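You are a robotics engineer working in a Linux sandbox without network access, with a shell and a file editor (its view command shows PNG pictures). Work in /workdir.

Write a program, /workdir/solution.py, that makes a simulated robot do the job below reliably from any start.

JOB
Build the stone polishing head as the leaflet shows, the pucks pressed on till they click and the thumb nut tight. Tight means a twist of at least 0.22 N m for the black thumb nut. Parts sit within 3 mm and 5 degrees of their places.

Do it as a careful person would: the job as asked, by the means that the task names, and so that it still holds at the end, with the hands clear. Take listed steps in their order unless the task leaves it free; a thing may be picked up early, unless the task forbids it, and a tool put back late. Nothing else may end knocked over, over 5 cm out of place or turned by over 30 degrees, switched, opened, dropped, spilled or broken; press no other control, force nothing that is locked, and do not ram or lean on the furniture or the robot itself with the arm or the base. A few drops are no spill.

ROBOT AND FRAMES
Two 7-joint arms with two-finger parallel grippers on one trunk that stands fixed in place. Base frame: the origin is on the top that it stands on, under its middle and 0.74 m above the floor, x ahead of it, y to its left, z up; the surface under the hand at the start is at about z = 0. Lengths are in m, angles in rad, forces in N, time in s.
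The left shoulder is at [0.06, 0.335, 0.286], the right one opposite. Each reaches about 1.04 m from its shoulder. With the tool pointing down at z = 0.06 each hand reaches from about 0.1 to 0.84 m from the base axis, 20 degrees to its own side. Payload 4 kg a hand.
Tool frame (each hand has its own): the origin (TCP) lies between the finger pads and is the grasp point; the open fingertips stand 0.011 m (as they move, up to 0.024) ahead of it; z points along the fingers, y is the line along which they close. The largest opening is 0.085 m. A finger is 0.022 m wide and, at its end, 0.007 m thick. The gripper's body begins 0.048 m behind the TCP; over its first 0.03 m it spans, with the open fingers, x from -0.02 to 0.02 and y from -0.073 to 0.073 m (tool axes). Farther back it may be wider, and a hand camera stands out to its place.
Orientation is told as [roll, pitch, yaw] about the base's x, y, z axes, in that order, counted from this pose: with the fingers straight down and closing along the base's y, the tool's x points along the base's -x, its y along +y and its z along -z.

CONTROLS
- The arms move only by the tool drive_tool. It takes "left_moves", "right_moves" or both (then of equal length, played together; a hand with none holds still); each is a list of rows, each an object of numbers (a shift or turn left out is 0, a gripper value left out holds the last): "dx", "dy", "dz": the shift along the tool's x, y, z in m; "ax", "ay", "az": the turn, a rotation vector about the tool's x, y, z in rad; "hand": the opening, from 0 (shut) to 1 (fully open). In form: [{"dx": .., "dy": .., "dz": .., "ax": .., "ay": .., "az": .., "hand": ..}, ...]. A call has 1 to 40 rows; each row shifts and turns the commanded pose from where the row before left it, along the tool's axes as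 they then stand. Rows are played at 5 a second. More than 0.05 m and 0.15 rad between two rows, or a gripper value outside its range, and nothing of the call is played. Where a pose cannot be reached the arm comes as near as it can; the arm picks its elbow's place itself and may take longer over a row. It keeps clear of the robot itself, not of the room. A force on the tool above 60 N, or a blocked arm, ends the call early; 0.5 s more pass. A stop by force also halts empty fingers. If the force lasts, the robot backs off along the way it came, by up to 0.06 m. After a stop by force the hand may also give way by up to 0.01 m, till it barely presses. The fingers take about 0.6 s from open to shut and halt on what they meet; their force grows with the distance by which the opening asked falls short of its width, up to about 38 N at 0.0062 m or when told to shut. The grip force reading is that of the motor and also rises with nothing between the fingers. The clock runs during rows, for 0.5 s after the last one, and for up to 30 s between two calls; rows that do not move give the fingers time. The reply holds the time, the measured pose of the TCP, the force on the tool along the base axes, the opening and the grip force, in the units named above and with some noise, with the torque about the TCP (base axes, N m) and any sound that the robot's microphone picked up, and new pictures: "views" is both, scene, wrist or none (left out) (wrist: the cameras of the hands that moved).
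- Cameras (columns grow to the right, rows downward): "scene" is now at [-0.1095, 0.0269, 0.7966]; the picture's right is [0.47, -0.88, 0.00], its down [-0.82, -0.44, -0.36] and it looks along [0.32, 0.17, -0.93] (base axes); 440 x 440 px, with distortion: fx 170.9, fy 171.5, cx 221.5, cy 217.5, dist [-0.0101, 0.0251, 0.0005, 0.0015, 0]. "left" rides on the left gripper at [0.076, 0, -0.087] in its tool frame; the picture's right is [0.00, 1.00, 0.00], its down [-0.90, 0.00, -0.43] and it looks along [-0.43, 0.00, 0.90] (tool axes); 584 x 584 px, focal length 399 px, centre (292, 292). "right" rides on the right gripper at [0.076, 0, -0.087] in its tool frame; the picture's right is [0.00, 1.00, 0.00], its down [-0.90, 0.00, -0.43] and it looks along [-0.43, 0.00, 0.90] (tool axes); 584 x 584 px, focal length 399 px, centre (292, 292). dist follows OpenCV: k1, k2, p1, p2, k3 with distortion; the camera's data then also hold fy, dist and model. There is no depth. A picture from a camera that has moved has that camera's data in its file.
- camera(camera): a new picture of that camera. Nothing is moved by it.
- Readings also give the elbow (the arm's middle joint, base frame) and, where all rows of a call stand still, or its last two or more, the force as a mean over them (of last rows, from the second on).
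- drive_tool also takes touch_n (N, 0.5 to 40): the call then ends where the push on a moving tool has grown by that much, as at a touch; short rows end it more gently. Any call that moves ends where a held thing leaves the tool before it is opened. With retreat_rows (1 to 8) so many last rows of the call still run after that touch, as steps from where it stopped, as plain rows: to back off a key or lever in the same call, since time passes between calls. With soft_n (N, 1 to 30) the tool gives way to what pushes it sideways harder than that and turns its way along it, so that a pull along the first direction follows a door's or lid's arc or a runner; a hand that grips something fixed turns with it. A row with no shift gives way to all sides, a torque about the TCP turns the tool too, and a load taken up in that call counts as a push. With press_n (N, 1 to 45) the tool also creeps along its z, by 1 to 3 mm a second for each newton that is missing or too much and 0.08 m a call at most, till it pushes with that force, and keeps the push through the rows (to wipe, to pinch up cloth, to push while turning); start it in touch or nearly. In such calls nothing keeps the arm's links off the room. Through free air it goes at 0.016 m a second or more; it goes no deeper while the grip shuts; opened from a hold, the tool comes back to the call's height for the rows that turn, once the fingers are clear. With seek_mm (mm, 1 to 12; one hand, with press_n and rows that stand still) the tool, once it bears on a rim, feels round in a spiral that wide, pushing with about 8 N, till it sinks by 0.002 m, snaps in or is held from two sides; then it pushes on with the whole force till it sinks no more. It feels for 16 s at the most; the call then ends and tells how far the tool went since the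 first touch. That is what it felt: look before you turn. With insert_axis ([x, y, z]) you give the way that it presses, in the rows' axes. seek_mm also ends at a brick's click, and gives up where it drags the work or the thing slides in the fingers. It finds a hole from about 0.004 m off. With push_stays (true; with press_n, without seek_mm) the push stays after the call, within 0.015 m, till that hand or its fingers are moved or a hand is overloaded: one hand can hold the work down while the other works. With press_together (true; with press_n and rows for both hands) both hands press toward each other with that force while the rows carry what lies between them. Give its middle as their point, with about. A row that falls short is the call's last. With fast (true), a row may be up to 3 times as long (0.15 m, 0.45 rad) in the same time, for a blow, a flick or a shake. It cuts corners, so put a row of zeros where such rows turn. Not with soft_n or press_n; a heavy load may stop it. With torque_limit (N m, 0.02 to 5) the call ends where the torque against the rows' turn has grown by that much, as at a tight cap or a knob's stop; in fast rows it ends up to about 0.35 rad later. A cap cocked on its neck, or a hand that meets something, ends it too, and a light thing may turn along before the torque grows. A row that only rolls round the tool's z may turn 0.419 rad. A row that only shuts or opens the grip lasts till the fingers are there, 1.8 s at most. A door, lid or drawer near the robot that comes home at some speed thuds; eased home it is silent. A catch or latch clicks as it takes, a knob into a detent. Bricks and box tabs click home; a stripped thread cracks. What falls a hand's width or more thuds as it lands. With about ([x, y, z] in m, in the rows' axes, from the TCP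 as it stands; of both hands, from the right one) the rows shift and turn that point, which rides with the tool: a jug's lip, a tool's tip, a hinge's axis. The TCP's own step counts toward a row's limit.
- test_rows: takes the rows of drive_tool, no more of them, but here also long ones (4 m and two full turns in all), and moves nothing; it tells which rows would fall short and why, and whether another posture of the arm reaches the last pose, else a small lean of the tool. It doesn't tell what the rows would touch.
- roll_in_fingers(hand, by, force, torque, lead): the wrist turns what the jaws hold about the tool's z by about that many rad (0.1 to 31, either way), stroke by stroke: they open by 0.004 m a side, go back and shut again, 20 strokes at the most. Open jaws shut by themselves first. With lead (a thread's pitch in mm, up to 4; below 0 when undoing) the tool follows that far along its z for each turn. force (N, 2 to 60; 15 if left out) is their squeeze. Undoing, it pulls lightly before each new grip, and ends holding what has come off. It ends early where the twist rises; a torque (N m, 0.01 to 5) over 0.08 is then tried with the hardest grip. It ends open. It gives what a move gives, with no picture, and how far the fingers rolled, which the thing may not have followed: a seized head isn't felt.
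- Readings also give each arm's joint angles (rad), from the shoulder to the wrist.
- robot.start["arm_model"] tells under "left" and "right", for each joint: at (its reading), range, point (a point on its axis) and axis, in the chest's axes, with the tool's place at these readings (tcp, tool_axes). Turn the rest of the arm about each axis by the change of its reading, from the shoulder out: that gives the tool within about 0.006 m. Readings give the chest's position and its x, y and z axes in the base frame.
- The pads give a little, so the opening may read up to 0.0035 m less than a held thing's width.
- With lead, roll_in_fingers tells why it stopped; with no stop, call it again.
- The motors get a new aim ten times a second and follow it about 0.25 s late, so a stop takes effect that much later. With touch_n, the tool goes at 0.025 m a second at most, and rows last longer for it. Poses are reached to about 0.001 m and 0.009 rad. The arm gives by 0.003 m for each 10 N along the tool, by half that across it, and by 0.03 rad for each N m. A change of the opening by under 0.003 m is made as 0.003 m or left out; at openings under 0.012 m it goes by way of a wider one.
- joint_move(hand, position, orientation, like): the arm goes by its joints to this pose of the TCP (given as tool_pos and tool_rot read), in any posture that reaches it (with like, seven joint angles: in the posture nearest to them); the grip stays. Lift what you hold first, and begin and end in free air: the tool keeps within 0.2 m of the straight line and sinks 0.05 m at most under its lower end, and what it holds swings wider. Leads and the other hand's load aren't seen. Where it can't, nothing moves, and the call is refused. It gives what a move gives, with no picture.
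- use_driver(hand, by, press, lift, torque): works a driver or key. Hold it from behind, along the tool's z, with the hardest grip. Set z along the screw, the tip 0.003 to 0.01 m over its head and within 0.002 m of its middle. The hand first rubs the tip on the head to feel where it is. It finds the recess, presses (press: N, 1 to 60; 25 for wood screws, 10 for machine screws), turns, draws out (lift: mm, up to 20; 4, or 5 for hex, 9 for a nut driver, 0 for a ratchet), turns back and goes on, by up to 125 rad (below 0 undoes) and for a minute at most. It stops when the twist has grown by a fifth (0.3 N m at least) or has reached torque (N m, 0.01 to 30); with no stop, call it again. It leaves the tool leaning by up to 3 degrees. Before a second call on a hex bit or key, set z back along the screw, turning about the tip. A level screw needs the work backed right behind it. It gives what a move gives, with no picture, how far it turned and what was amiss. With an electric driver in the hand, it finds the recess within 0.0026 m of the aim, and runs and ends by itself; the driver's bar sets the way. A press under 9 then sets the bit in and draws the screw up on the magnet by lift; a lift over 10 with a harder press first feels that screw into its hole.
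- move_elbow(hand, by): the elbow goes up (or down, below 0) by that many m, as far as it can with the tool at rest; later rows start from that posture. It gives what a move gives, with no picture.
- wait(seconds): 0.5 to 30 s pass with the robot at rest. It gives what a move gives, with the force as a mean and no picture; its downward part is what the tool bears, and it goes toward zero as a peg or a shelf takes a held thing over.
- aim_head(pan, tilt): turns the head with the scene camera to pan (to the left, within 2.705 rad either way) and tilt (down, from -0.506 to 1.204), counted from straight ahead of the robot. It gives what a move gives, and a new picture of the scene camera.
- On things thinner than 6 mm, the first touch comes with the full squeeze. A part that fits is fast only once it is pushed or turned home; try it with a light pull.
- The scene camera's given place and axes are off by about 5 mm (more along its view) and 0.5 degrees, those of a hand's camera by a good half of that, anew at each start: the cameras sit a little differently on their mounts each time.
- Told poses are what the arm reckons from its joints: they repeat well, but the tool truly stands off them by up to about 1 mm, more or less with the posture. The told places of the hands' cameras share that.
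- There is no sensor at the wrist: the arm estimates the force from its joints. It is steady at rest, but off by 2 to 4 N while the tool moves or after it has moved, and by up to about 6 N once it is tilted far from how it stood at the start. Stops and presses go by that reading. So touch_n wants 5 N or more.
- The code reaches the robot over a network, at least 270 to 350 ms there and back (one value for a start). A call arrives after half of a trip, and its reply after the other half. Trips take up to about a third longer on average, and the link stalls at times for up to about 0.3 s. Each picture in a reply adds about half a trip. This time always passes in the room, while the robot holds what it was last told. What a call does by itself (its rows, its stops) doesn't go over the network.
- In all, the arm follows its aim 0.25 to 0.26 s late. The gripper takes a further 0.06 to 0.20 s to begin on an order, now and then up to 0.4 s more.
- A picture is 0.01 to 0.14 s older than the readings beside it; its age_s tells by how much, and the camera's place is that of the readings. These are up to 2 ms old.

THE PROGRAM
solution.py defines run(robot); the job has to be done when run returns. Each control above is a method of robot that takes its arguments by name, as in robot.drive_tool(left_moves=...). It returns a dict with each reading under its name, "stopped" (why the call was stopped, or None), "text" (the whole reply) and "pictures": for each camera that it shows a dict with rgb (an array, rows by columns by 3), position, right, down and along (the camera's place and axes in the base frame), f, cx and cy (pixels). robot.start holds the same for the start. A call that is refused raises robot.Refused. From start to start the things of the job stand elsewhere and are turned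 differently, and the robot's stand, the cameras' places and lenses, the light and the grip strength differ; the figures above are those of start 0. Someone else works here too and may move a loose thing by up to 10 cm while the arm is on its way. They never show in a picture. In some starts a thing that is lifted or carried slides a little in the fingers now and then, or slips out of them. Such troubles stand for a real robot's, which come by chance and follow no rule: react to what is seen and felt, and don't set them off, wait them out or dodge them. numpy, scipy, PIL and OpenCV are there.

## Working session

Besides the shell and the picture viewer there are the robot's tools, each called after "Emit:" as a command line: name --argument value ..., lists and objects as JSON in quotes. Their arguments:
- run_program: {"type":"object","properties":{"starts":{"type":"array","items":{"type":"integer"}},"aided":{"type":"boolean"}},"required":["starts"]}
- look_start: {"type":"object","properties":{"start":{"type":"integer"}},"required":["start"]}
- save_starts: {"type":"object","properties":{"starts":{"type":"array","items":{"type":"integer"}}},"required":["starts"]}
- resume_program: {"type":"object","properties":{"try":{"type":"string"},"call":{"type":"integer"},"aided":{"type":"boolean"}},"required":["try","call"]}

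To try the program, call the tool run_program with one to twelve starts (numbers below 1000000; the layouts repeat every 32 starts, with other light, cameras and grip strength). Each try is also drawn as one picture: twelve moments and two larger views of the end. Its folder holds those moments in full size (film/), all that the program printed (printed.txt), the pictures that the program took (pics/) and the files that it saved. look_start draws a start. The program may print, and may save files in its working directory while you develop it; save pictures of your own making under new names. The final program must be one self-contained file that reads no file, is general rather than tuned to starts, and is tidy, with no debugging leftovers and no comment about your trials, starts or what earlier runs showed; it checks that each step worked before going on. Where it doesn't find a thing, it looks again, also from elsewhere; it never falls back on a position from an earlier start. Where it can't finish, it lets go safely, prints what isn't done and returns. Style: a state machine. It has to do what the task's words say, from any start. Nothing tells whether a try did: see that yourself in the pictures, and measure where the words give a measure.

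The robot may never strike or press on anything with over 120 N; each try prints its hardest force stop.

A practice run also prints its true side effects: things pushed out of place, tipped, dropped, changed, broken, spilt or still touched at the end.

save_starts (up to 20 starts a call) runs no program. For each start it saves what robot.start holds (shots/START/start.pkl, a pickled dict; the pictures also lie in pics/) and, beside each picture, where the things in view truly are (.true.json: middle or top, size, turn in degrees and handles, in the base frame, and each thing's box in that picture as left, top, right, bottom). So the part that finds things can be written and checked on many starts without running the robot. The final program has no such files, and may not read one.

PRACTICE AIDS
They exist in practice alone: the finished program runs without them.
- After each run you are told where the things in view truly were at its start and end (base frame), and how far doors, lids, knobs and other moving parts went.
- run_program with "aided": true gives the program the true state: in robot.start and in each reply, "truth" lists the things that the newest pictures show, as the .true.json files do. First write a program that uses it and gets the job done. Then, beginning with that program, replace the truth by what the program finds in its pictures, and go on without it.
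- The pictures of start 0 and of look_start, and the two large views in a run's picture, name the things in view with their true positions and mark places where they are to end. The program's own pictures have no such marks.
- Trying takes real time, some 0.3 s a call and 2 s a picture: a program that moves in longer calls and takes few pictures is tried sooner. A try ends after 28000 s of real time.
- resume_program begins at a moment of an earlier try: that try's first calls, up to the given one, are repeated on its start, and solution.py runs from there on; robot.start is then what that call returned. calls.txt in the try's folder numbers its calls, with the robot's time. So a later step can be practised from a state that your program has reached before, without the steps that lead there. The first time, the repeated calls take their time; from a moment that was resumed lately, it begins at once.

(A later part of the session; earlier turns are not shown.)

```bash
cd /workdir; cat src/e_plan.py; cat dev/harness.py dev/build.py dev/clumsy.py dev/lib.py dev/ev.py dev/calls.py dev/show.py dev/ed.py
```

```text
# ------------------------------------------------------------------ planning

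TILTS = [0.0] + [side * tilt for tilt in (0.1, 0.2, 0.29, 0.37, 0.44, 0.51, 0.58, 0.66) for side in (-1, 1)]
ALL_ROUND = np.arange(36) * TURN / 36
HOVER = 0.05  # of the hand over a grasp, for a last look
CARRY = 0.068  # of a carried part's foot over the table; the splash ring may droop and goes higher
PICK_PLAY, RELEASE_PLAY = 0.012, 0.007  # how much wider than a part the fingers open


def holds(kind):
    """The poses that the hand can take on a part, in the part's frame."""
    flips = (np.pi, 0.0) if kind in (BRUSH, SPLASH) else (0.0,)
    poses = np.array([(0, 0, 0, flip + TURN / 4 * (kind is SPLASH), tilt) for flip in flips for tilt in TILTS])
    heading, tilt = poses[:, 3:].T
    # A tilted pad reaches low with one corner only, so that corner goes to the part's middle.
    poses[:, :2] = [SPLASH_WALL * (kind is SPLASH), 0] - (0.02 * tilt).clip(-0.006, 0.006)[:, None] * direction(heading)
    poses[:, 2] = kind.tips + FINGER_HALF_WIDTH * abs(np.sin(tilt))
    poses[:, :3] -= tip_reach(kind.width) * tool_axes(poses)[..., 2]
    return poses


def stances(thing):
    """A part that has gone astray, once for each way in which it can be gripped and stood on the table."""
    kind = thing.kind
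    if thing.place[2, 2] < -0.6:  # Upside down: it is stood on its end first, and righted from there.
        on_end = offset([0.024, 0, 0.017 if kind is BRUSH else 0.011, 0, -TURN / 4, 0])
        frames = [(level(yaw=yaw) @ on_end, kind.width) for yaw in (ALL_ROUND[::3] if kind is PUCK else (0,))]
    elif kind is BRUSH:
        frames = [(level(), kind.width), (level(yaw=TURN / 4), 0.048)]
    else:
        return [thing]
    return [Thing(kind._replace(shape=Shape().add(kind.shape, inverse(frame)), width=width, period=TURN / 2),
                  thing.place @ frame, thing.worth) for frame, width in frames]


def turned_poses(place, local, turns):
    """Poses given in a part's frame, for each turn of the part at that place (poses x turns x 5)."""
    return place_pose(np.array([place @ level(yaw=turn) for turn in turns]) @ pose_place(local)[:, None])


def alike(poses, pose, shift, turn):
    return ((length(poses[..., :2] - pose[:2]) < shift) & (abs(wrap(poses[..., 3] - pose[3])) < turn)
            & (abs(poses[..., 4] - pose[4]) < turn / 2))


# hold: the hand's pose in the part's frame.  pick and put: its poses at both ends.  step: the step
# that is done, or None if the part is only set down where a better hold on it can be had.
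Plan = namedtuple('Plan', 'cost arm thing hold play pick put step')


class Planner:
    """Chooses the hand, its poses and its routes."""

    def __init__(self, table):
        self.table = table
        self.failed = []

    def grasps(self, arm, kind, place, local, turns, play, relief):
        """The poses for these holds and turns, and what each costs."""
        poses = turned_poses(place, local, turns)
        points = hand_points(kind.width + play)
        costs = arm.costs(poses, points, relief) + 2 * poses[..., 4] ** 2
        costs[costs < np.inf] += 0.3 * arm.costs(raised(poses[costs < np.inf], CARRY), points, relief)
        costs += 3 * excess(poses[..., 4], 0) ** 2  # The camera gets a flat view on that side.
        for failed_arm, pose in self.failed:
            costs += 1.5 * (failed_arm is arm) * alike(poses, pose, 0.03, 0.4)
        return poses, costs

    def picks(self, arm, thing, local, play, relief):
        """The plans, as yet without an end, that begin with one of these holds on a thing."""
        turns = np.arange(0, TURN - 0.01, thing.kind.period) if thing.kind.period else ALL_ROUND
        poses, costs = self.grasps(arm, thing.kind, thing.place, local, turns, play, relief)
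        askew = abs(tool_axes(poses)[..., 1] @ thing.place[:3, 2])
        costs += np.where(askew < 0.62, 4 * askew + 15 * excess(askew, 0.17), np.inf)
        return [(k, Plan(costs[k, turn], arm, thing, local[k], play, poses[k, turn], None, None))
                for k, turn in np.argwhere(costs < np.inf)]

    def puts(self, arm, step, local, relief):
        turns = (0.0,) if step.kind is BRUSH else ALL_ROUND
        poses, costs = self.grasps(arm, step.kind, self.table.disc @ step.site, local, turns, RELEASE_PLAY, relief)
        if step.kind is NUT:  # It needs room for a sixth of a turn.
            costs = np.max([np.roll(costs, k, axis=1) for k in range(7)], axis=0)
        return poses, costs + 6 * poses[..., 4] ** 2 + (2.5 if step.kind is NUT else 0.7) * abs(poses[..., 4])

    def plan(self, things, steps, current):
        """The cheapest way to get one of these things nearer to one of these steps, or None."""
        kind, arms = steps[0].kind, self.table.arms
        local, relief = holds(kind), self.table.relief()
        puts = [(arm, step, *self.puts(arm, step, local, relief)) for arm in arms for step in steps]
        finisher, _, _, last_costs = min(puts, key=lambda put: put[3].min())
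        plans = []
        for thing, arm in itertools.product(things, arms):
            for k, plan in self.picks(arm, thing, local, PICK_PLAY, self.table.relief(thing)):
                cost = plan.cost + 0.4 * (arm is not current)
                plans.append(plan._replace(cost=cost + last_costs.min() + 1.6))
                plans += [plan._replace(cost=cost + costs[k].min(), put=poses[k, costs[k].argmin()], step=step)
                          for putter, step, poses, costs in puts if putter is arm]
        return self.cheapest(plans, finisher, local[last_costs.min(axis=1).argmin()])

    def rescue(self, thing, current):
        """The cheapest way to take a part that leans or lies on something to a bare spot, or None."""
        relief, plans = self.table.relief(), []
        headroom = np.vstack(list(thing.kind.shape.corners()))[:, 2].max() - thing.kind.tips
        for stance, arm, play, share in itertools.product(stances(thing), self.table.arms,
                                                          (PICK_PLAY, RELEASE_PLAY, 0.004), (0.1, 0.35, 0.6)):
            extra = 0.4 * (arm is not current) + share + 150 * (PICK_PLAY - play)
            plans += [plan._replace(cost=plan.cost + extra)
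                      for _, plan in self.picks(arm, stance, raised(holds(stance.kind), share * headroom), play, relief)]
        return self.cheapest(plans, current, holds(thing.kind)[0])

    def cheapest(self, plans, next_arm, next_hold):
        """The cheapest of these plans for which there is a way to the part, and a way on with it."""
        barred = []
        for plan in sorted((plan for plan in plans if plan.cost < np.inf), key=lambda plan: plan.cost):
            if any(plan.arm is other.arm and (unreached or plan.step is other.step)
                   and alike(plan.pick, other.pick, 0.03, 0.7) for other, unreached in barred):
                continue
            reached = self.reaches(plan.arm, raised(plan.pick, HOVER))
            if reached and plan.step is None:
                plan = plan._replace(put=self.set_down(plan, next_arm, next_hold))
            if reached and plan.put is not None and self.carriage(plan, plan.pick, inverse(pose_place(plan.hold))):
                return plan
            barred.append((plan, not reached))
        return None

    def set_down(self, plan, next_arm, next_hold):
        """A pose at a bare spot where the plan's hand can leave its part and the next hold be taken."""
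        kind, relief = plan.thing.kind, self.table.relief(plan.thing)
        bare = (relief.heights == 0) & ~self.table.unexplained() & self.table.inside(GROUND, 0.02)
        room = cv2.distanceTransform(bare.astype(np.uint8), cv2.DIST_L2, 5)[::10, ::10] * CELL
        spots = GROUND[::10, ::10]
        need = length(kind.shape.points[:, :2]).max() + 0.015
        guess = (40 * excess(need + 0.02, room) + 0.5 * length(spots[..., :2] - plan.pick[:2])
                 + sum(10 * excess(abs(length((spots - arm.shoulder)[..., :2]) - 0.47), 0.14) for arm in (plan.arm, next_arm)))
        options = []
        for point, rough in sorted(zip(spots[room > need], guess[room > need]), key=lambda pair: pair[1])[:60:3]:
            (puts,), (costs,) = self.grasps(plan.arm, kind, level(*point), plan.hold[None], ALL_ROUND, PICK_PLAY, relief)
            (picks,), (after,) = self.grasps(next_arm, kind, level(*point), next_hold[None], ALL_ROUND, PICK_PLAY, relief)
            totals = rough + costs + (after if kind is BRUSH else after.min())
            k = totals.argmin()
            options.append((totals[k], puts[k], picks[k if kind is BRUSH else after.argmin()]))
        for total, put, pick in sorted(options, key=lambda option: option[0]):
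            if total < np.inf and self.reaches(next_arm, raised(pick, HOVER)):
                return put
        return None

    def route(self, arm, start, goal, floor, points, centre=(0.0, 0.0)):
        """Legs of poses that lead to the goal with the TCP no lower than the floor on the way, or None.

        The way curves round the shoulder, and the points (tool frame) have to stay clear on it.
        The hand turns about a centre that is given in the level frame of its heading.
        """
        def lever(poses):
            return centre[0] * direction(poses[:, 3]) + centre[1] * direction(poses[:, 3] + TURN / 4)

        relief, ends = self.table.relief(), np.array([start, goal])
        wrists = bearing(arm.posture(ends)[1])
        ends[:, 3] = wrists + wrap(ends[:, 3] - wrists)
        spokes = ends[:, :2] + lever(ends) - arm.shoulder[:2]
        radii, azimuths = length(spokes), wrists + wrap(bearing(spokes) - wrists)
        best = (np.inf, None)
        for height, bulge in lattice((floor, floor + 0.06, 0.24, 0.34), (0, -0.07, 0.07, -0.15, 0.15, -0.25, 0.25)):
            detour = 3 * abs(height - floor) + 2 * abs(bulge)
            if detour >= best[0]:
                continue
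            first, last = np.maximum(ends, [-np.inf, -np.inf, height, -np.inf, -np.inf])
            span = length([np.ptp(radii), np.ptp(azimuths) * radii.max(), last[2] - first[2], np.pi * bulge])
            count = int(max(span / 0.038, length(last[3:] - first[3:]) / 0.125)) + 1
            shares = np.linspace(0, 1, 3 * count + 1)
            poses = np.linspace(first, last, len(shares))
            radius = np.interp(shares, (0, 1), radii) + bulge * np.sin(np.pi * shares)
            azimuth = np.interp(shares, (0, 1), azimuths)
            poses[:, :2] = arm.shoulder[:2] + radius[:, None] * direction(azimuth) - lever(poses)
            costs = arm.costs(raised(poses, -0.006), points, relief)
            costs[:3] = np.minimum(costs[:3], 5)
            cost = detour + costs.max() + costs.mean()
            if cost < best[0]:
                best = (cost, poses[::3])
        if best[1] is None:
            return None
        legs = np.array_split(best[1][1:], len(best[1]) // 14 + 1)
        if best[1][0, 2] > ends[0, 2] + 0.002:
            legs.insert(0, best[1][:1])
        if best[1][-1, 2] > ends[1, 2] + 0.002:
            legs.append(ends[1:])
        return legs

    def errand(self, arm, start, goal, opening):
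        """The route of an empty hand."""
        return self.route(arm, start, goal, CARRY + 0.025, hand_points(opening))

    def reaches(self, arm, pose):
        return self.errand(arm, self.ready_pose(arm), pose, 0.07) is not None

    def carriage(self, plan, start, held):
        """The route of a hand that holds the plan's part, to over where it is to be put."""
        kind, hold = plan.thing.kind, plan.hold
        goal = np.r_[plan.put[:2], CARRY + 0.016 * (kind is SPLASH) + hold[2], plan.put[3:]]
        points = np.vstack([hand_points(kind.width), apply(held, kind.shape.points[::2])])
        return self.route(plan.arm, start, goal, goal[2], points, apply(level(yaw=-hold[3]), -hold[:3]))

    def sweep(self, arm, plan):
        """How far the hand can turn with the nut either way from its pose at the stud."""
        turns = np.arange(-25, 26) * TURN / 36
        site = level(*(self.table.disc @ plan.step.site)[:3, 3], plan.put[3] - plan.hold[3])
        poses = turned_poses(site, plan.hold[None], turns)[0]
        costs = arm.costs(poses, hand_points(NUT.width + RELEASE_PLAY), self.table.relief())
        good = costs < costs[19:26].max() + 0.35
        low = 25 - np.argmin(np.r_[good[24::-1], False])
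        high = min(25 + np.argmin(np.r_[good[26:], False]), low + 25)
        return turns[[low, high]]

    def ready_pose(self, arm, twist=0.0):
        """High over the table, before the arm's own shoulder."""
        return arm.around(-0.4 * arm.side, 0.33, 0.71, twist)

    def rest_pose(self, arm):
        """High up and as far out to the arm's own side as the table reaches."""
        poses = np.array([arm.around(arm.side * azimuth, 0.27, 0.74, tilt=-1.1) for azimuth in np.linspace(0.9, -0.5, 8)])
        outside = ~self.table.inside(poses, 0.13)
        return poses[outside.argmin() if not outside.all() else -1]

    def studies(self, arm, thing):
        """Poses from which the camera sees a thing from four sides, as far as the arm can take them."""
        relief, point, chosen = self.table.relief(), thing.place[:3, 3], []
        azimuth = bearing(point - arm.shoulder)
        for twist, far in ((-2.0, 1.0), (-0.7, 1.25), (0.7, 0.9), (2.0, 1.1)):
            poses = lattice((0,), (0,), (0,), azimuth - twist + np.linspace(-0.5, 0.5, 5), TILTS[:11])
            sight = apply(CAMERA, np.array([0, -0.08, 1]) * (0.12 + thing.kind.radius) * far)
            poses[:, :3] = point - tool_axes(poses) @ sight
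            costs = arm.costs(raised(poses, -0.01), hand_points(FULL_OPENING), relief) + 3 * poses[:, 4] ** 2
            if costs.min() < 3 and self.reaches(arm, poses[costs.argmin()]):
                chosen.append(poses[costs.argmin()])
        return chosen

    def viewpoint(self, current, tried):
        """The arm and pose from which the camera would clear up the most doubt."""
        table, best = self.table, (0.0, None, None)
        doubt = (table.doubt * table.inside(GROUND, -0.06) * (table.heights() == 0))[::8, ::8]
        keep = doubt > 0.02 * doubt.max()
        points, doubt = GROUND[::8, ::8][keep], doubt[keep]
        doubt = doubt * (np.min([length((points - arm.shoulder)[:, :2]) for arm in table.arms], axis=0) < 0.85)
        for arm in table.arms:
            poses = np.array([arm.around(azimuth, radius, 0.62, twist) for azimuth, radius, twist in
                              lattice(np.linspace(-2.4, 2.4, 17), (0.28, 0.42, 0.58), np.linspace(-2.2, 2.2, 6))])
            for pose, cost in zip(poses, arm.costs(poses, hand_points(FULL_OPENING), table.relief())):
                if cost > 1.5 or any(alike(pose, other, 0.08, 0.6) for other in tried):
                    continue
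                camera = pose_place(pose) @ CAMERA
                local = apply(inverse(camera), points)
                right, down = (local[:, :2] / np.maximum(local[:, 2:], 0.01)).T
                shown = (abs(right) < 0.62) & (down > -0.62) & (down < 0.25) & (length(local) < 0.65)
                for foot in [np.zeros(2)] + [other.shoulder[:2] for other in table.arms]:
                    rays, to_foot = points[:, :2] - camera[:2, 3], foot - camera[:2, 3]
                    nearest = (rays @ to_foot / (length(rays) ** 2 + 1e-9)).clip(0, 1)
                    shown &= length(nearest[:, None] * rays - to_foot) > 0.07
                gain = (doubt * shown / length(local) ** 2).sum() * (1.0 if arm is current else 0.6)
                if gain > best[0] and self.reaches(arm, pose):
                    best = (gain, arm, pose)
        return best[1:]
import pickle as _pickle, time as _time, traceback as _tb
_plain_run=run
_EV=[]
class _Spy:
    def __init__(s,robot):
        s._r=robot; s.start=robot.start; s.Refused=robot.Refused; s._log=[]; s._keep('start',{},robot.start)
    def _keep(s,name,kw,r):
        c={k:v for k,v in r.items() if k!='pictures'}
        c['pictures']={n:{k:v for k,v in p.items() if k!='rgb'} for n,p in (r.get('pictures') or {}).items()}
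        s._log.append((name,kw,c))
    def __getattr__(s,name):
        f=getattr(s._r,name)
        def g(**kw):
            r=f(**kw); s._keep(name,kw,r); return r
        return g
def _snap(job):
    t=job.table; p=job.plan
    return dict(arm=job.arm and job.arm.name, held=job.held, disc=t.disc, things=[(x.kind.name,x.place,x.worth) for x in t.things],
        leaflets=t.leaflets, outline=t.outline, mounts={a.name:a.mount for a in t.arms}, tones={a.name:a.tone for a in t.arms},
        todo=[[i for i,y in enumerate(STEPS) if y is x][0] for x in job.todo],
        plan=p and dict(cost=p.cost,arm=p.arm.name,kind=p.thing.kind.name,place=p.thing.place,hold=p.hold,pick=p.pick,put=p.put,
                        step=None if p.step is None else [i for i,y in enumerate(STEPS) if y is p.step][0]))
def _trace(name):
    f=getattr(Job,name)
    def g(self):
        _EV.append(('state',len(SPY._log),name,_snap(self)))
        try: return f(self)
        except Setback as e:
            _EV.append(('setback',len(SPY._log),name,str(e))); raise
    g.__name__=name; setattr(Job,name,g)
_src=[n for n in Job.__dict__]
for _n in _src[_src.index('survey'):]:
    if callable(Job.__dict__[_n]) and not _n.startswith('_'): _trace(_n)
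_fit=fit
def fit(view,shape,place,span,sigma,clear=None):
    r=_fit(view,shape,place,span,sigma,clear)
    import sys as _s
    _EV.append(('fit',len(SPY._log),_s._getframe(1).f_code.co_name,(r.share,difference(place,r.place)))); return r
def run(robot):
    global SPY
    SPY=spy=_Spy(robot); t=_time.process_time()
    try: _plain_run(spy)
    except Exception: print(_tb.format_exc()[-1200:])
    finally:
        _pickle.dump(spy._log,open('log.pkl','wb')); _pickle.dump(_EV,open('ev.pkl','wb'))
        print('calls',len(spy._log),'pics',sum(len(c['pictures']) for _,_,c in spy._log),'cpu %.0f'%(_time.process_time()-t))
import sys,glob
txt=''.join(open(f).read() for f in sorted(glob.glob('/workdir/src/*.py')))
for extra in sys.argv[1:]: txt+='\n\n'+open(f'/workdir/dev/{extra}.py').read()
open('/workdir/solution.py','w').write(txt); compile(txt,'solution.py','exec'); print(txt.count('\n'),'lines')
_done=set(); _carry=Job.carry; _RNG=[]
CHANCE={'cushion ring':.4,'puck':.5,'brush block':.6,'washer':1,'thumb nut':1,'splash ring':1}
def carry(self):
    if not _RNG: _RNG.append(np.random.default_rng(int(abs(SPY.start['left_tool_pos'][0]+SPY.start['right_tool_pos'][1])*1e4)))
    key=id(self.plan.step); fresh=key not in _done; _done.add(key)
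    if self.plan.step is None or not fresh or _RNG[0].random()>CHANCE[self.kind.name]: return _carry(self)
    self.arm.rise(0.02)
    poses=np.vstack(self.planner.carriage(self.plan,self.arm.pose,self.held))
    rows=self.arm.rows([pose_place(p) for p in poses]); at=self.arm.place; d=[]
    for r in rows:
        at=at@offset([r[k] for k in('dx','dy','dz','ax','ay','az')]); d.append(length((at@self.held)[:2,3]-self.table.disc[:2,3]))
    k=int(_RNG[0].choice(np.flatnonzero(np.array(d)<0.115+self.kind.radius)))
    rows=rows[:k+2]; rows[k]['hand']=(self.kind.width+0.012)/FULL_OPENING
    self.arm.play(rows[-39:]+[{}]); self.arm.grip(0)
    _EV.append(('setback',len(SPY._log),'carry','DROP'))
    raise Setback('DROP %s %.3f'%(self.kind.name,d[k]))
Job.carry=carry
_give=Job.give_up
def give_up(self):
    k=self.todo[0].kind; print('GIVE UP',k.name)
    if self.held is not None or k in (RING,SPLASH): return _give(self)
    self.todo=self.todo[1:]; self.setbacks=0; self.viewpoints=[]; self.lost_at=None
    return self.choose
Job.give_up=give_up
MOST_SETBACKS=5
import glob,sys,types,pickle,json
import numpy as np,cv2
S=types.ModuleType('S')
for f in sorted(glob.glob('/workdir/src/*.py')): exec(compile(open(f).read(),f,'exec'),S.__dict__)
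sys.path.insert(0,'/workdir/dev')
from mont import mont
np.set_printoptions(suppress=True,precision=4,linewidth=170)
def tool(r,h): return S.make_place(r[h+'_tool_pos'],S.Rotation.from_euler('xyz',r[h+'_tool_rot']).as_matrix()@np.diag([-1.,1,-1]))
def mkview(p,r,h,tone=None,mount=np.zeros(6),margin=14):
    v=S.View(p,S.wood_tone([p]) if tone is None else tone,mount)
    if h!='scene': v.clear=v.without(tool(r,h),S.finger_pieces(r[h+'_grip_width']),margin)
    return v
def draw(v,items,scale=1.0,crop=None,mask=True,gamma=0.75):
    im=(255*(v.rgb[...,::-1]/255)**gamma).astype('u1').copy()
    if mask: im[cv2.morphologyEx(v.clear.astype('u1'),cv2.MORPH_GRADIENT,np.ones((2,2)))>0]=(255,0,255)
    im=cv2.resize(im,None,fx=scale,fy=scale,interpolation=cv2.INTER_CUBIC)
    for k,(sh,pl) in enumerate(items):
        e=S.Edges(v,sh,pl)
        for u in v.project(S.apply(pl,e.points)): cv2.circle(im,tuple(np.round(((u+.5)*scale-.5)*16).astype(int)),int(9*scale**.5),[(0,255,255),(255,255,0),(0,0,255)][k%3],-1,cv2.LINE_AA,shift=4)
    if crop is not None:
        c=v.project(crop[0]);im=cv2.getRectSubPix(im,(int(crop[1]*scale),)*2,(float(c[0]*scale),float(c[1]*scale)))
    return im[::-1,::-1].copy()
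NAMES={'red cushion ring':'RING','green polishing puck':'PUCK','blue brush block':'BRUSH','brass clamp washer':'WASHER','black thumb nut':'NUT','yellow splash ring':'SPLASH','drive disc':'DISC'}
def truth(things):
    out=[]
    for t in things:
        if t['name'] in NAMES:
            k=getattr(S,NAMES[t['name']]);y=np.radians(t['yaw']);pl=S.level(*t['centre'][:2],t['foot_top_z'][0],y)
            if k is S.BRUSH: pl=pl@S.level(0.0135)
            if k is S.DISC: pl=pl@S.level(yaw=np.pi/2)
            out.append((k,pl))
    return out
def rdir(run):
    a,_,b=str(run).partition(':'); return glob.glob(f'/workdir/runs/{int(a):03d}_start{b or "*"}')[0]
def load(run):
    d=rdir(run); log=pickle.load(open(d+'/log.pkl','rb'))
    files={h:sorted(glob.glob(d+f'/pics/*_{h}.png')) for h in ('left','right','scene')}; n={h:0 for h in files}; cur={}; out=[]
    for name,kw,c in log:
        for h,p in c['pictures'].items():
            p['file']=files[h][n[h]] if n[h]<len(files[h]) else None; n[h]+=1
        cur={**cur,**c}; out.append((name,kw,cur))
    return out
def pic(r,h):
    p=dict(r['pictures'][h]); p['rgb']=cv2.imread(p['file'])[...,::-1].copy(); return p
def events(run):
    return pickle.load(open(rdir(run)+'/ev.pkl','rb'))
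KIND={k.name:k for k in (S.DISC,)+S.PARTS}
def tr(r):
    t=r.get('truth') or []
    return t['things'] if isinstance(t,dict) else t
def snap_at(E,n):
    return [e for e in E if e[0]=='state' and e[1]<=n][-1][3]
def view_at(L,E,i,mount=None,tone=None):
    """the view of the call with index i (0-based in the log)"""
    r=L[i][2]; h=list(r['pictures'])[0]; later=[e[3] for e in E if e[0]=='state' and e[3]['tones'][h] is not None]
    d=snap_at(E,i); m=d['mounts'][h] if mount is None else mount
    return mkview(pic(r,h),r,h,later[0]['tones'][h] if later else None,m,4 if np.any(m) else 16)
def pics(L,a=1,b=10**6): return [i for i in range(a,min(b,len(L))) if L[i][2]['pictures']]
def true_places(r):
    """(kind, place, tilt_deg) for the truth of one reply; the tilt's direction is unknown"""
    out=[]
    for t in tr(r):
        if t['name'] in NAMES:
            k=getattr(S,NAMES[t['name']]); H={'RING':10,'PUCK':22,'BRUSH':34,'WASHER':9,'NUT':16,'SPLASH':28,'DISC':43}[NAMES[t['name']]]/1000
            pl=S.level(*t['centre'][:2],(t['foot_top_z'][0]+t['foot_top_z'][1])/2-H/2,np.radians(t['yaw']))
            if k is S.BRUSH: pl=pl@S.level(0.0135)
            if k is S.DISC: pl=pl@S.level(yaw=np.pi/2)
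            out.append((k,pl,t['tilt']))
    return out
def rebuild(run,n):
    """Body, Table, Planner as they stood at call n of a run (the wood map is rebuilt from its pictures)"""
    L=load(run);E=events(run);d=snap_at(E,n)
    class R: start=L[0][2]
    b=S.Body(R); b.readings=dict(L[min(n,len(L))-1][2]); tb=S.Table(b.arms); ST=[e for e in E if e[0]=='state']
    for a in b.arms: a.tone=d['tones'][a.name]; a.mount=d['mounts'][a.name]; a.calibrated=bool(np.any(a.mount))
    for i in pics(L,1,n):
        st=[e for e in ST if e[1]<=i][-1][2]
        if st in('survey','search','approach'):
            r=L[i][2];h=list(r['pictures'])[0];a=b.arms[h=='right']; tb.map_wood(a.view(pic(r,h),r))
    tb.outline=d['outline'];tb.leaflets=d['leaflets'];tb.disc=d['disc'];tb.things=[S.Thing(KIND[k],p,w) for k,p,w in d['things']]
    for k,st in enumerate(S.STEPS):
        if k not in d['todo']: tb.mount(st,st.site)
    return b,tb,S.Planner(tb),d
from lib import *
run=sys.argv[1]; a=int(sys.argv[2]) if len(sys.argv)>2 else 0; b=int(sys.argv[3]) if len(sys.argv)>3 else 10**6
skip=('_enter','_things_in','fit_at_any_depth')
line=''
for kind,n,name,d in events(run):
    if not a<=n<=b: continue
    if kind=='state':
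        if name=='choose': print(line); line=''
        p=d['plan']
        line+=f' {name}@{n}'
        if name=='approach': line+=f"[{p['kind']} {p['arm'][0]} step {p['step']} c{p['cost']:.1f} t{p['hold'][4]:.2f} at {np.round(p['place'][:2,3],3)}]"
    elif kind=='setback': line+=f' !!{d}!!'
    elif name not in skip: line+=' (%s %.2f %s)'%({'find_in_hand':'h','find_disc':'d'}.get(name,''),d[0],','.join('%.1f'%v for v in d[1][:3 if name[:4]=='find' else 2]*1000))
print(line)
from lib import *
run=sys.argv[1];a,b=map(int,sys.argv[2:4]); L=load(run); E=events(run); ST=[e for e in E if e[0]=='state']
for i in range(a,min(b+1,len(L))):
    n,kw,r=L[i]; st=[e for e in ST if e[1]<=i][-1]
    h=kw.get('hand') or ('left' if 'left_moves' in kw else 'right'); rows=kw.get(h+'_moves',[])
    o={k:v for k,v in kw.items() if not k.endswith('_moves') and k not in('hand','like','orientation','position')}
    tool_=tool(r,h); near=[t for t in tr(r) if t['name'] in NAMES and t['name']!='drive disc' and np.hypot(*(np.array(t['centre'][:2])-tool_[:2,3]))<(0.13 if 'splash' in t['name'] else 0.035)]
    print(i,st[2],n[:5],h[0],len(rows),o or '',('g%.1f'%(rows[0]['hand']*85) if rows and 'hand' in rows[0] else ''),'t%.0f'%r['clock'],np.round(S.place_pose(tool_)*[1e3,1e3,1e3,1,1],2).tolist(),'F',r[h+'_ft_force'],'Tz',r[h+'_torque'][2],'w%.1f'%(r[h+'_grip_width']*1e3),(r.get('stopped') or '')[:110],[l for l in r['text'].split('\n') if 'heard' in l or 'out of reach' in l] or '',
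      [(t['name'][-5:],t['centre'],t['yaw'],t['tilt']) for t in near] if r['pictures'] else '')
"""show.py run from to [cols scale px]: pictures with the job's beliefs drawn in"""
from lib import *
run=sys.argv[1];a,b=map(int,sys.argv[2:4]); cols=int(sys.argv[4]) if len(sys.argv)>4 else 3; sc=float(sys.argv[5]) if len(sys.argv)>5 else 1.0; px=int(sys.argv[6]) if len(sys.argv)>6 else 0
L=load(run);E=events(run); ims=[]; ST=[e for e in E if e[0]=='state']
for i in pics(L,a,b+1):
    r=L[i][2]; h=list(r['pictures'])[0]; v=view_at(L,E,i); cur=[e for e in ST if e[1]<=i][-1]; nxt=([e for e in ST if e[1]>i] or [cur])[0][3]; d=cur[3]; items=[]
    if nxt['disc'] is not None:
        head=S.disc_shape()
        for k,st in enumerate(S.STEPS):
            if k not in nxt['todo']: head.add(st.kind.shape,st.site)
        items.append((head,nxt['disc']))
    c=None
    if d['held'] is not None:
        hp=tool(r,h)@(nxt['held'] if nxt['held'] is not None else d['held']); items.append((KIND[d['plan']['kind']].shape,hp)); c=tool(r,h)[:3,3]
    else: items+=[(KIND[n].shape,p) for n,p,w in nxt['things']]
    if c is None: c=tool(r,h)[:3,3]-[0,0,0.05]
    im=draw(v,items,sc,(c,px) if px else None); cv2.putText(im,f'{i} {cur[2]}',(3,16),0,0.6,(0,255,255),2); ims.append(im)
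mont(ims,'m.png',cols)
import glob
def sub(old,new,count=1):
    hits=[f for f in glob.glob('/workdir/src/*.py') if old in open(f).read()]
    assert len(hits)==1,(hits,old[:80]); t=open(hits[0]).read(); assert count!=1 or t.count(old)==1,('many',old[:80])
    open(hits[0],'w').write(t.replace(old,new))
def between(start,end,new):
    hits=[f for f in glob.glob('/workdir/src/*.py') if start in open(f).read()]
    assert len(hits)==1,(hits,start); t=open(hits[0]).read(); a=t.index(start); b=t.index(end,a+len(start)) if end else len(t)
    open(hits[0],'w').write(t[:a]+new+t[b:])
```

```bash
cd /workdir/dev; python3 ev.py 17:8 305 335; python3 calls.py 17:8 318 328 | cut -c1-420; python3 ev.py 17:20 600 900 | cut -c1-600
```

```text
 ( 0.67 -3.1,1.7) grasp@309 (h 0.74 -0.0,-0.8,0.0) carry@314 align@317 (h 0.63 0.0,0.1,0.7) (d 0.61 0.3,-0.1,-0.3) (h 0.59 -0.0,0.1,-0.5) (d 0.56 -0.3,0.3,0.4) insert@322 release@324 check@326 (d 0.62 0.2,0.1,-0.2) ( 0.59 -0.3,-0.8)
 choose@328 search@328
 choose@331 search@331
 choose@334 search@334
318 align drive r 2 {'touch_n': 10}  t670 [390.7, 157.8, 98.1, 2.2, -0.01] F [-0.2, 0.1, 1.3] Tz 0.06 w28.1   
319 align drive r 5 {'touch_n': 10}  t673 [390.9, 157.4, 57.2, 2.2, -0.01] F [-0.6, -0.7, 1.0] Tz 0.02 w28.1   
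320 align drive r 1 {'views': 'wrist'}  t674 [391.0, 157.5, 57.3, 2.2, -0.01] F [-0.6, -0.7, 1.0] Tz 0.03 w28.1   [('block', [0.383, 0.168, 0.043], -54.0, 0)]
321 align drive r 2 {'touch_n': 10}  t676 [390.9, 157.5, 58.6, 2.2, -0.01] F [-0.8, -0.3, 0.3] Tz 0.1 w28.1   
322 insert drive r 8 {'touch_n': 8.0}  t678 [391.1, 157.5, 55.1, 2.2, -0.01] F [0.8, -0.4, 1.1] Tz 0.19 w28.1 stopped in row 6 (right hand): the force on the tool changed by as much as was asked; the commanded pose now l  
323 insert drive r 3 {'press_n': 12, 'seek_mm': 3, 'insert_axis': [-0.008999878500492074, -0.0, 0.9999595002733742]}  t695 [389.5, 157.8, 51.5, 2.22, -0.05] F [2.4, -3.3, 10.2] Tz 0.13 w28.1   
324 release drive r 1  g35.0 t697 [389.3, 158.0, 51.5, 2.22, -0.05] F [0.1, -0.8, 1.6] Tz 0.12 w34.7   
325 release drive r 5   t699 [387.2, 157.7, 95.3, 2.22, -0.05] F [-1.6, -1.2, 1.2] Tz 0.1 w34.7   
326 check drive r 1  g63.0 t700 [387.3, 157.8, 95.5, 2.22, -0.05] F [-1.6, -1.1, 1.2] Tz 0.1 w62.8   
327 check drive r 1 {'views': 'wrist'}  t702 [387.3, 157.8, 95.5, 2.22, -0.05] F [-1.5, -1.0, 1.0] Tz 0.1 w62.8   [('block', [0.382, 0.169, 0.039], -53.0, 7)]
328 search drive r 12   t713 [615.7, -152.3, 207.5, 2.05, -0.03] F [0.0, 0.1, 1.6] Tz 0.08 w62.8   
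 (h 0.50 -0.6,0.4,0.0) carry@602 align@607 (h 0.50 -0.0,0.1,-0.7) (d 0.64 -0.3,-0.1,0.1) (h 0.58 0.0,-0.2,-0.4) (d 0.61 0.2,0.1,-0.2) insert@610 release@611 check@613 (d 0.64 0.1,0.1,-0.1) ( 0.49 0.0,0.3)
 choose@615 approach@615[thumb nut l step 10 c0.4 t0.00 at [0.221 0.051]] ( 0.61 0.0,-1.2) grasp@621 (h 0.62 -0.2,-0.5,0.0) !!DROP!! recover@629 retrieve@632 salvage@641 carry@647 set_down@651
 choose@654 approach@654[thumb nut l step 10 c0.4 t0.00 at [0.451 0.05 ]] ( 0.65 0.5,0.0) grasp@660 (h 0.61 0.2,-0.3,0.0) carry@665 align@670 (h 0.55 0.0,0.1,0.3) (d 0.65 0.0,-0.2,-0.1) (h 0.57 0.0,0.1,0.3) (d 0.55 0.1,0.1,0.2) insert@673 screw@674 release@744 check@746 (d 0.67 -0.3,0.1,-0.2) ( 0.66 0.1,0.1)
 choose@748 approach@748[splash ring l step 11 c0.2 t0.00 at [0.276 0.53 ]] ( 0.94 1.0,1.9) grasp@752 (h 0.88 0.1,-0.7,0.0) !!DROP!! recover@760 retrieve@763
 choose@767 approach@767[splash ring l step 11 c0.3 t0.00 at [0.334 0.446]] ( 0.65 1.9,-0.5) grasp@771 (h 0.60 -1.0,1.0,0.0) carry@776 align@779 (h 0.53 0.0,-0.1,-1.1) (d 0.62 -0.2,0.3,0.1) !!stopped in row 5 (left hand): the force on the tool changed by as much as was asked; the commanded pose now lies on the row's line, as far along as the tool got!! recover@782 put_back@782 carry@782 set_down@785
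 choose@788 approach@788[splash ring l step 11 c0.3 t0.00 at [0.332 0.447]] ( 0.63 1.6,-0.6) grasp@793 (h 0.63 -0.4,0.2,0.0) carry@798 align@801 (h 0.58 -0.0,-0.2,2.1) (d 0.71 0.0,-0.7,0.2) !!stopped in row 6 (left hand): the force on the tool changed by as much as was asked; the commanded pose now lies on the row's line, as far along as the tool got!! recover@803 put_back@803 carry@803 set_down@806
 choose@809 approach@809[splash ring l step 11 c0.4 t0.00 at [0.334 0.446]] ( 0.67 0.8,-1.6) grasp@814 (h 0.64 -0.2,1.0,0.0) carry@819 align@822 (h 0.56 -0.0,-0.0,-0.2) (d 0.67 -0.2,0.5,0.1) !!stopped in row 6 (left hand): the force on the tool changed by as much as was asked; the commanded pose now lies on the row's line, as far along as the tool got!! recover@824 give_up@824
```

```bash
cd /workdir/dev; cat t_check.py; ls /workdir/runs | tail -30; cat t_plan.py
```

```text
from lib import *
from multiprocessing import Pool
def chk(v,head,disc0,step):
    kind=step.kind; clear=v.without(disc0@step.site,kind.shape.corners(),4)
    d=S.fit(v,head,disc0,(0.003,0.003,0.0015,0,0,0),(0.003,0.003,0.001,0.002,0.002,0.02),clear); site=d.place@step.site
    if kind is S.NUT: site=S.best_turn(v,kind.shape,site,kind.period)
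    out=[]
    for dz in (0,-0.004):
        s=site@S.level(z=dz)
        f=S.fit(v,kind.shape,s,SPAN,(0.0006,0.0006,0.005,0.01,0.01,0.01*bool(kind.period)))
        out+=[f.share,1000*(S.apply(S.inverse(s)@f.place,kind.shape.points)-kind.shape.points)[:,2].max()]
    return [d.share]+out
SPAN=(0.0007,0.0007,0.008,0,0,0)
def one(run):
    L=load(run);E=events(run);ST=[e for e in E if e[0]=='state'];out=[]
    for i in pics(L):
        st=[e for e in ST if e[1]<=i][-1]; d=st[3]
        if st[2] not in('check','approach') or d['plan'] is None: continue
        v=view_at(L,E,i); kind=KIND[d['plan']['kind']]; head=S.disc_shape(); T=[(p,t) for k,p,t in true_places(L[i][2]) if k is kind]
        if st[2]=='check':
            for k,s in enumerate(S.STEPS):
                if k not in d['todo']: head.add(s.kind.shape,s.site)
            step=S.STEPS[d['plan']['step']]; site=d['disc']@step.site; e=min([(S.length(p[:3,3]-site[:3,3]),t) for p,t in T] or [(-1,0)])
            out.append(('check',kind.name,run,i,e[0]*1000,*chk(v,head,d['disc'],step)))
        else:
            turn=0.15*bool(kind.period); sc,pl=S.match(v,kind.shape,d['plan']['place'],0.012,0.001,np.unique([-turn,0,turn]),least=0.2)
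            if kind is S.NUT: pl=S.best_turn(v,kind.shape,pl,kind.period)
            f=S.fit(v,kind.shape,pl,(0.002,0.002,0.0015,0,0,turn),(0.003,0.003,0.001,0,0,turn))
            e=min([S.length(p[:2,3]-f.place[:2,3]) for p,t in T] or [-.001])
            out.append(('approach',kind.name,run,i,e*1000,sc,f.share,f.place[2,3]*1000))
    return out
if __name__=='__main__':
    with Pool(2) as p: R=sum(p.map(one,sys.argv[1:],1),[])
    for st in('approach','check'):
        for k in KIND:
            Q=[r for r in R if r[:2]==(st,k)]
            if not Q: continue
            good=np.array([r[4:] for r in Q if r[4]<2.6]); print(st,k,len(good),'min',good.min(0).round(2),'med',np.median(good,0).round(2),'max',good.max(0).round(2))
            for r in [r for r in Q if r[4]>=2.6][:5]: print('     off',r[2:4],np.round(r[4:],2))
002_start1
004_start0
005_start0
006_start3
007_start18
008_start18
009_start18
010_start18
011_start0
011_start18
012_start0
013_start18
014_start0
014_start11
014_start2
014_start27
015_start28
016_start11
016_start21
016_start28
016_start6
017_start15
017_start20
017_start29
017_start8
from lib import *
import time
def setup(s):
    r=pickle.load(open(f'../shots/{s}/start.pkl','rb'));TT=json.load(open(f'../shots/{s}/pics/000_scene.true.json'))['things'];T=truth(TT)
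    class R: start=r
    b=S.Body(R); tb=S.Table(b.arms); tb.wood[:]=True
    for k,p in T:
        if k is S.DISC: tb.disc=p
        else: tb.things.append(S.Thing(k,p,3))
    l=[t for t in TT if 'leaflet' in t['name']][0]; y=np.radians(l['yaw'])+np.pi/2
    tb.leaflets=[S.level(*l['centre'][:2],0,y)@S.level(-0.0965)]
    if s in (2,5,22,26): tb.outline=np.array([[0,-1,-0.445],[0,1,-0.415]])
    elif s==9: tb.outline=np.array([[0.707,-0.707,-0.62],[-0.707,0.707,-0.24]])
    else: tb.outline=np.array([[1,0,-0.77],[-1,0,-0.09],[0,1,-[p for k,p in T if k is S.SPLASH][0][1,3]-0.13]])
    return b,tb
def setpose(b,arm,pose):
    b.readings[arm.name+'_tool_pos']=pose[:3]; b.readings[arm.name+'_tool_rot']=S.Rotation.from_matrix(S.tool_axes(pose)@S.FINGERS_DOWN).as_euler('xyz')
if __name__=='__main__':
  for s in map(int,sys.argv[1:]):
    b,tb=setup(s); P=S.Planner(tb); todo=list(S.STEPS); cur=None; out=[]; t0=time.time()
    for n in range(30):
        if not todo: break
        k=todo[0].kind; steps=[x for x in todo if x.kind is k]
        pl=P.plan(tb.all_of(k),steps,cur)
        if pl is None: out.append('FAIL '+k.name); break
        cur=pl.arm; tb.remove(pl.thing); held=S.inverse(S.pose_place(pl.hold))
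        tag=''
        legs=P.carriage(pl,pl.pick,held); z=max(l[:,2].max() for l in legs)-legs[-1][-1,2]
        if z>.01: tag='^%.2f'%z
        out.append('%s%s%s%.1f%s%s'%(k.name[0],cur.name[0].upper(),'>' if pl.step is None else '',pl.cost,'t%.1f'%pl.hold[4] if pl.hold[4] else '',tag))
        if pl.step is None: tb.things.append(S.Thing(k,S.pose_place(pl.put)@held,3))
        else: todo=[x for x in todo if x is not pl.step]; tb.head.add(k.shape,pl.step.site)
    print(s,' '.join(out),'%.0fs'%(time.time()-t0),flush=True)
```

```bash
cd /workdir/dev; python3 calls.py 17:20 779 782 | cut -c1-400; python3 calls.py 17:20 728 747 | cut -c1-330; cat ../runs/017_start20/printed.txt | cut -c1-150; ls ../runs/017_start20; python3 show.py 17:20 779 781 2 1.0
```

```text
779 align drive l 1 {'views': 'wrist'}  t1676 [340.3, 134.3, 123.6, 0.08, -0.0] F [1.3, 2.0, -0.9] Tz -0.13 w6.5   [('block', [0.357, 0.159, 0.038], -74.0, 13), (' ring', [0.332, 0.238, 0.103], 98.0, 2)]
780 align drive l 2 {'touch_n': 10}  t1678 [342.2, 132.9, 122.9, 0.07, 0.0] F [1.4, 1.9, -0.7] Tz -0.13 w6.5   
781 align drive l 7 {'touch_n': 10}  t1680 [344.2, 129.9, 87.8, 0.07, -0.02] F [1.6, 1.1, -1.2] Tz -0.3 w6.5 stopped in row 5 (left hand): the force on the tool changed by as much as was asked; the commanded pose now li  
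782 carry drive l 3   t1682 [343.9, 129.7, 108.0, 0.07, -0.01] F [1.0, 0.7, -2.6] Tz -0.16 w6.5   
728 screw drive l 2   t1596 [333.3, 236.7, 61.7, 1.65, -0.0] F [-3.3, 0.7, 6.3] Tz -0.11 w33.5   
729 screw drive l 34 {'torque_limit': 0.4}  t1600 [334.0, 238.4, 60.8, 0.43, 0.0] F [-0.3, 1.0, 0.6] Tz -0.21 w32.5 stopped in row 11 (left hand): the torque grew by the amount asked; the commanded pose is now the measured one  
730 screw drive l 2   t1601 [334.1, 238.4, 60.7, 0.37, 0.0] F [0.2, 0.1, 0.0] Tz 0.11 w32.5   
731 screw drive l 1  g39.0 t1603 [334.1, 238.4, 60.7, 0.36, 0.0] F [-0.1, 0.5, -0.8] Tz -0.22 w38.7   
732 screw drive l 2   t1604 [333.1, 237.8, 61.9, 0.36, 0.0] F [0.2, 0.6, -1.0] Tz -0.15 w38.7   
733 screw drive l 1  g0.0 t1605 [333.2, 237.8, 61.9, 0.36, 0.01] F [0.1, 0.7, -0.4] Tz -0.3 w32.5   
734 screw drive l 2   t1606 [333.2, 237.8, 61.9, 0.36, 0.0] F [-0.9, 1.2, 5.6] Tz -0.02 w32.5   
735 screw drive l 24 {'torque_limit': 0.4}  t1608 [333.2, 237.8, 61.8, 0.22, 0.0] F [0.0, 0.4, 0.7] Tz -0.55 w32.5 stopped in row 3 (left hand): the torque grew by the amount asked; the commanded pose is now the measured one  
736 screw drive l 2   t1609 [333.6, 237.6, 61.7, 0.17, 0.0] F [0.9, -0.7, 0.1] Tz 0.43 w32.9   
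737 screw drive l 1  g39.0 t1610 [333.5, 237.7, 61.6, 0.16, 0.0] F [0.8, 0.3, 0.0] Tz -0.07 w38.7   
738 screw drive l 2   t1611 [332.5, 237.5, 61.8, 0.16, 0.0] F [0.9, 0.2, 0.1] Tz -0.02 w38.7   
739 screw drive l 1  g0.0 t1612 [332.6, 237.7, 62.0, 0.16, 0.0] F [0.8, 0.6, 0.3] Tz 0.05 w32.9   
740 screw drive l 2   t1614 [332.6, 237.7, 62.0, 0.16, 0.0] F [-0.2, 0.7, 5.5] Tz 0.02 w32.9   
741 screw drive l 22 {'torque_limit': 0.4}  t1615 [333.0, 237.8, 61.5, 0.13, 0.0] F [1.7, 1.3, -0.1] Tz -0.18 w32.9 stopped in row 2 (left hand): the torque grew by the amount asked; the commanded pose is now the measured one  
742 screw drive l 2   t1616 [332.8, 237.8, 61.5, 0.06, 0.0] F [0.9, -0.1, -0.2] Tz 0.41 w33.2   
743 screw drive l 1  g39.0 t1617 [332.9, 237.8, 61.4, 0.05, 0.0] F [1.3, 0.0, -0.3] Tz -0.09 w39.1   
744 release drive l 1  g39.0 t1618 [332.8, 237.8, 61.4, 0.05, 0.0] F [1.2, 0.1, -0.2] Tz -0.09 w39.1   
745 release drive l 5   t1620 [333.0, 237.8, 112.0, 0.05, 0.0] F [0.7, 0.5, -1.2] Tz 0.04 w39.1   
746 check drive l 1  g67.0 t1622 [333.0, 237.8, 111.8, 0.05, 0.0] F [0.7, 0.5, -1.2] Tz 0.05 w67.3   
747 check drive l 1 {'views': 'wrist'}  t1622 [333.0, 237.8, 111.8, 0.05, 0.0] F [0.7, 0.4, -1.2] Tz 0.04 w67.3   [('asher', [0.334, 0.238, 0.028], 58.0, 180), ('b nut', [0.333, 0.238, 0.041], -4.0, 0)]
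carry: DROP cushion ring 0.098
   astray cushion ring 0.93 [0.28  0.164 0.019] 22
carry: DROP cushion ring 0.084
   astray cushion ring 0.97 [0.358 0.189 0.021] 8
carry: DROP cushion ring 0.044
   astray cushion ring 0.87 [0.293 0.258 0.02 ] 5
carry: DROP puck 0.087
   astray puck 0.6 [0.425 0.181 0.02 ] 51
carry: DROP puck 0.073
   astray puck 0.3 [0.252 0.224 0.027] 43
carry: stopped in row 6 (left hand): the held thing left the tool; the commanded pose is now the measured one
approach: the puck is not where it was
carry: DROP brush block 0.088
   astray brush block 0.75 [0.364 0.151 0.018] 23
GIVE UP brush block
carry: DROP washer 0.104
approach: the washer is not where it was
retake: the washer does not sit right
carry: DROP thumb nut 0.001
   astray thumb nut 0.54 [0.333 0.234 0.031] 14
carry: DROP splash ring 0.202
align: stopped in row 5 (left hand): the force on the tool changed by as much as was asked; the commanded pose now lies on the row's line, as far alon
align: stopped in row 6 (left hand): the force on the tool changed by as much as was asked; the commanded pose now lies on the row's line, as far alon
align: stopped in row 6 (left hand): the force on the tool changed by as much as was asked; the commanded pose now lies on the row's line, as far alon
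GIVE UP splash ring
Not done: splash ring
calls 830 pics 143 cpu 162
calls.txt
ev.pkl
film
film.png
log.pkl
pics
printed.txt
solution.py
```

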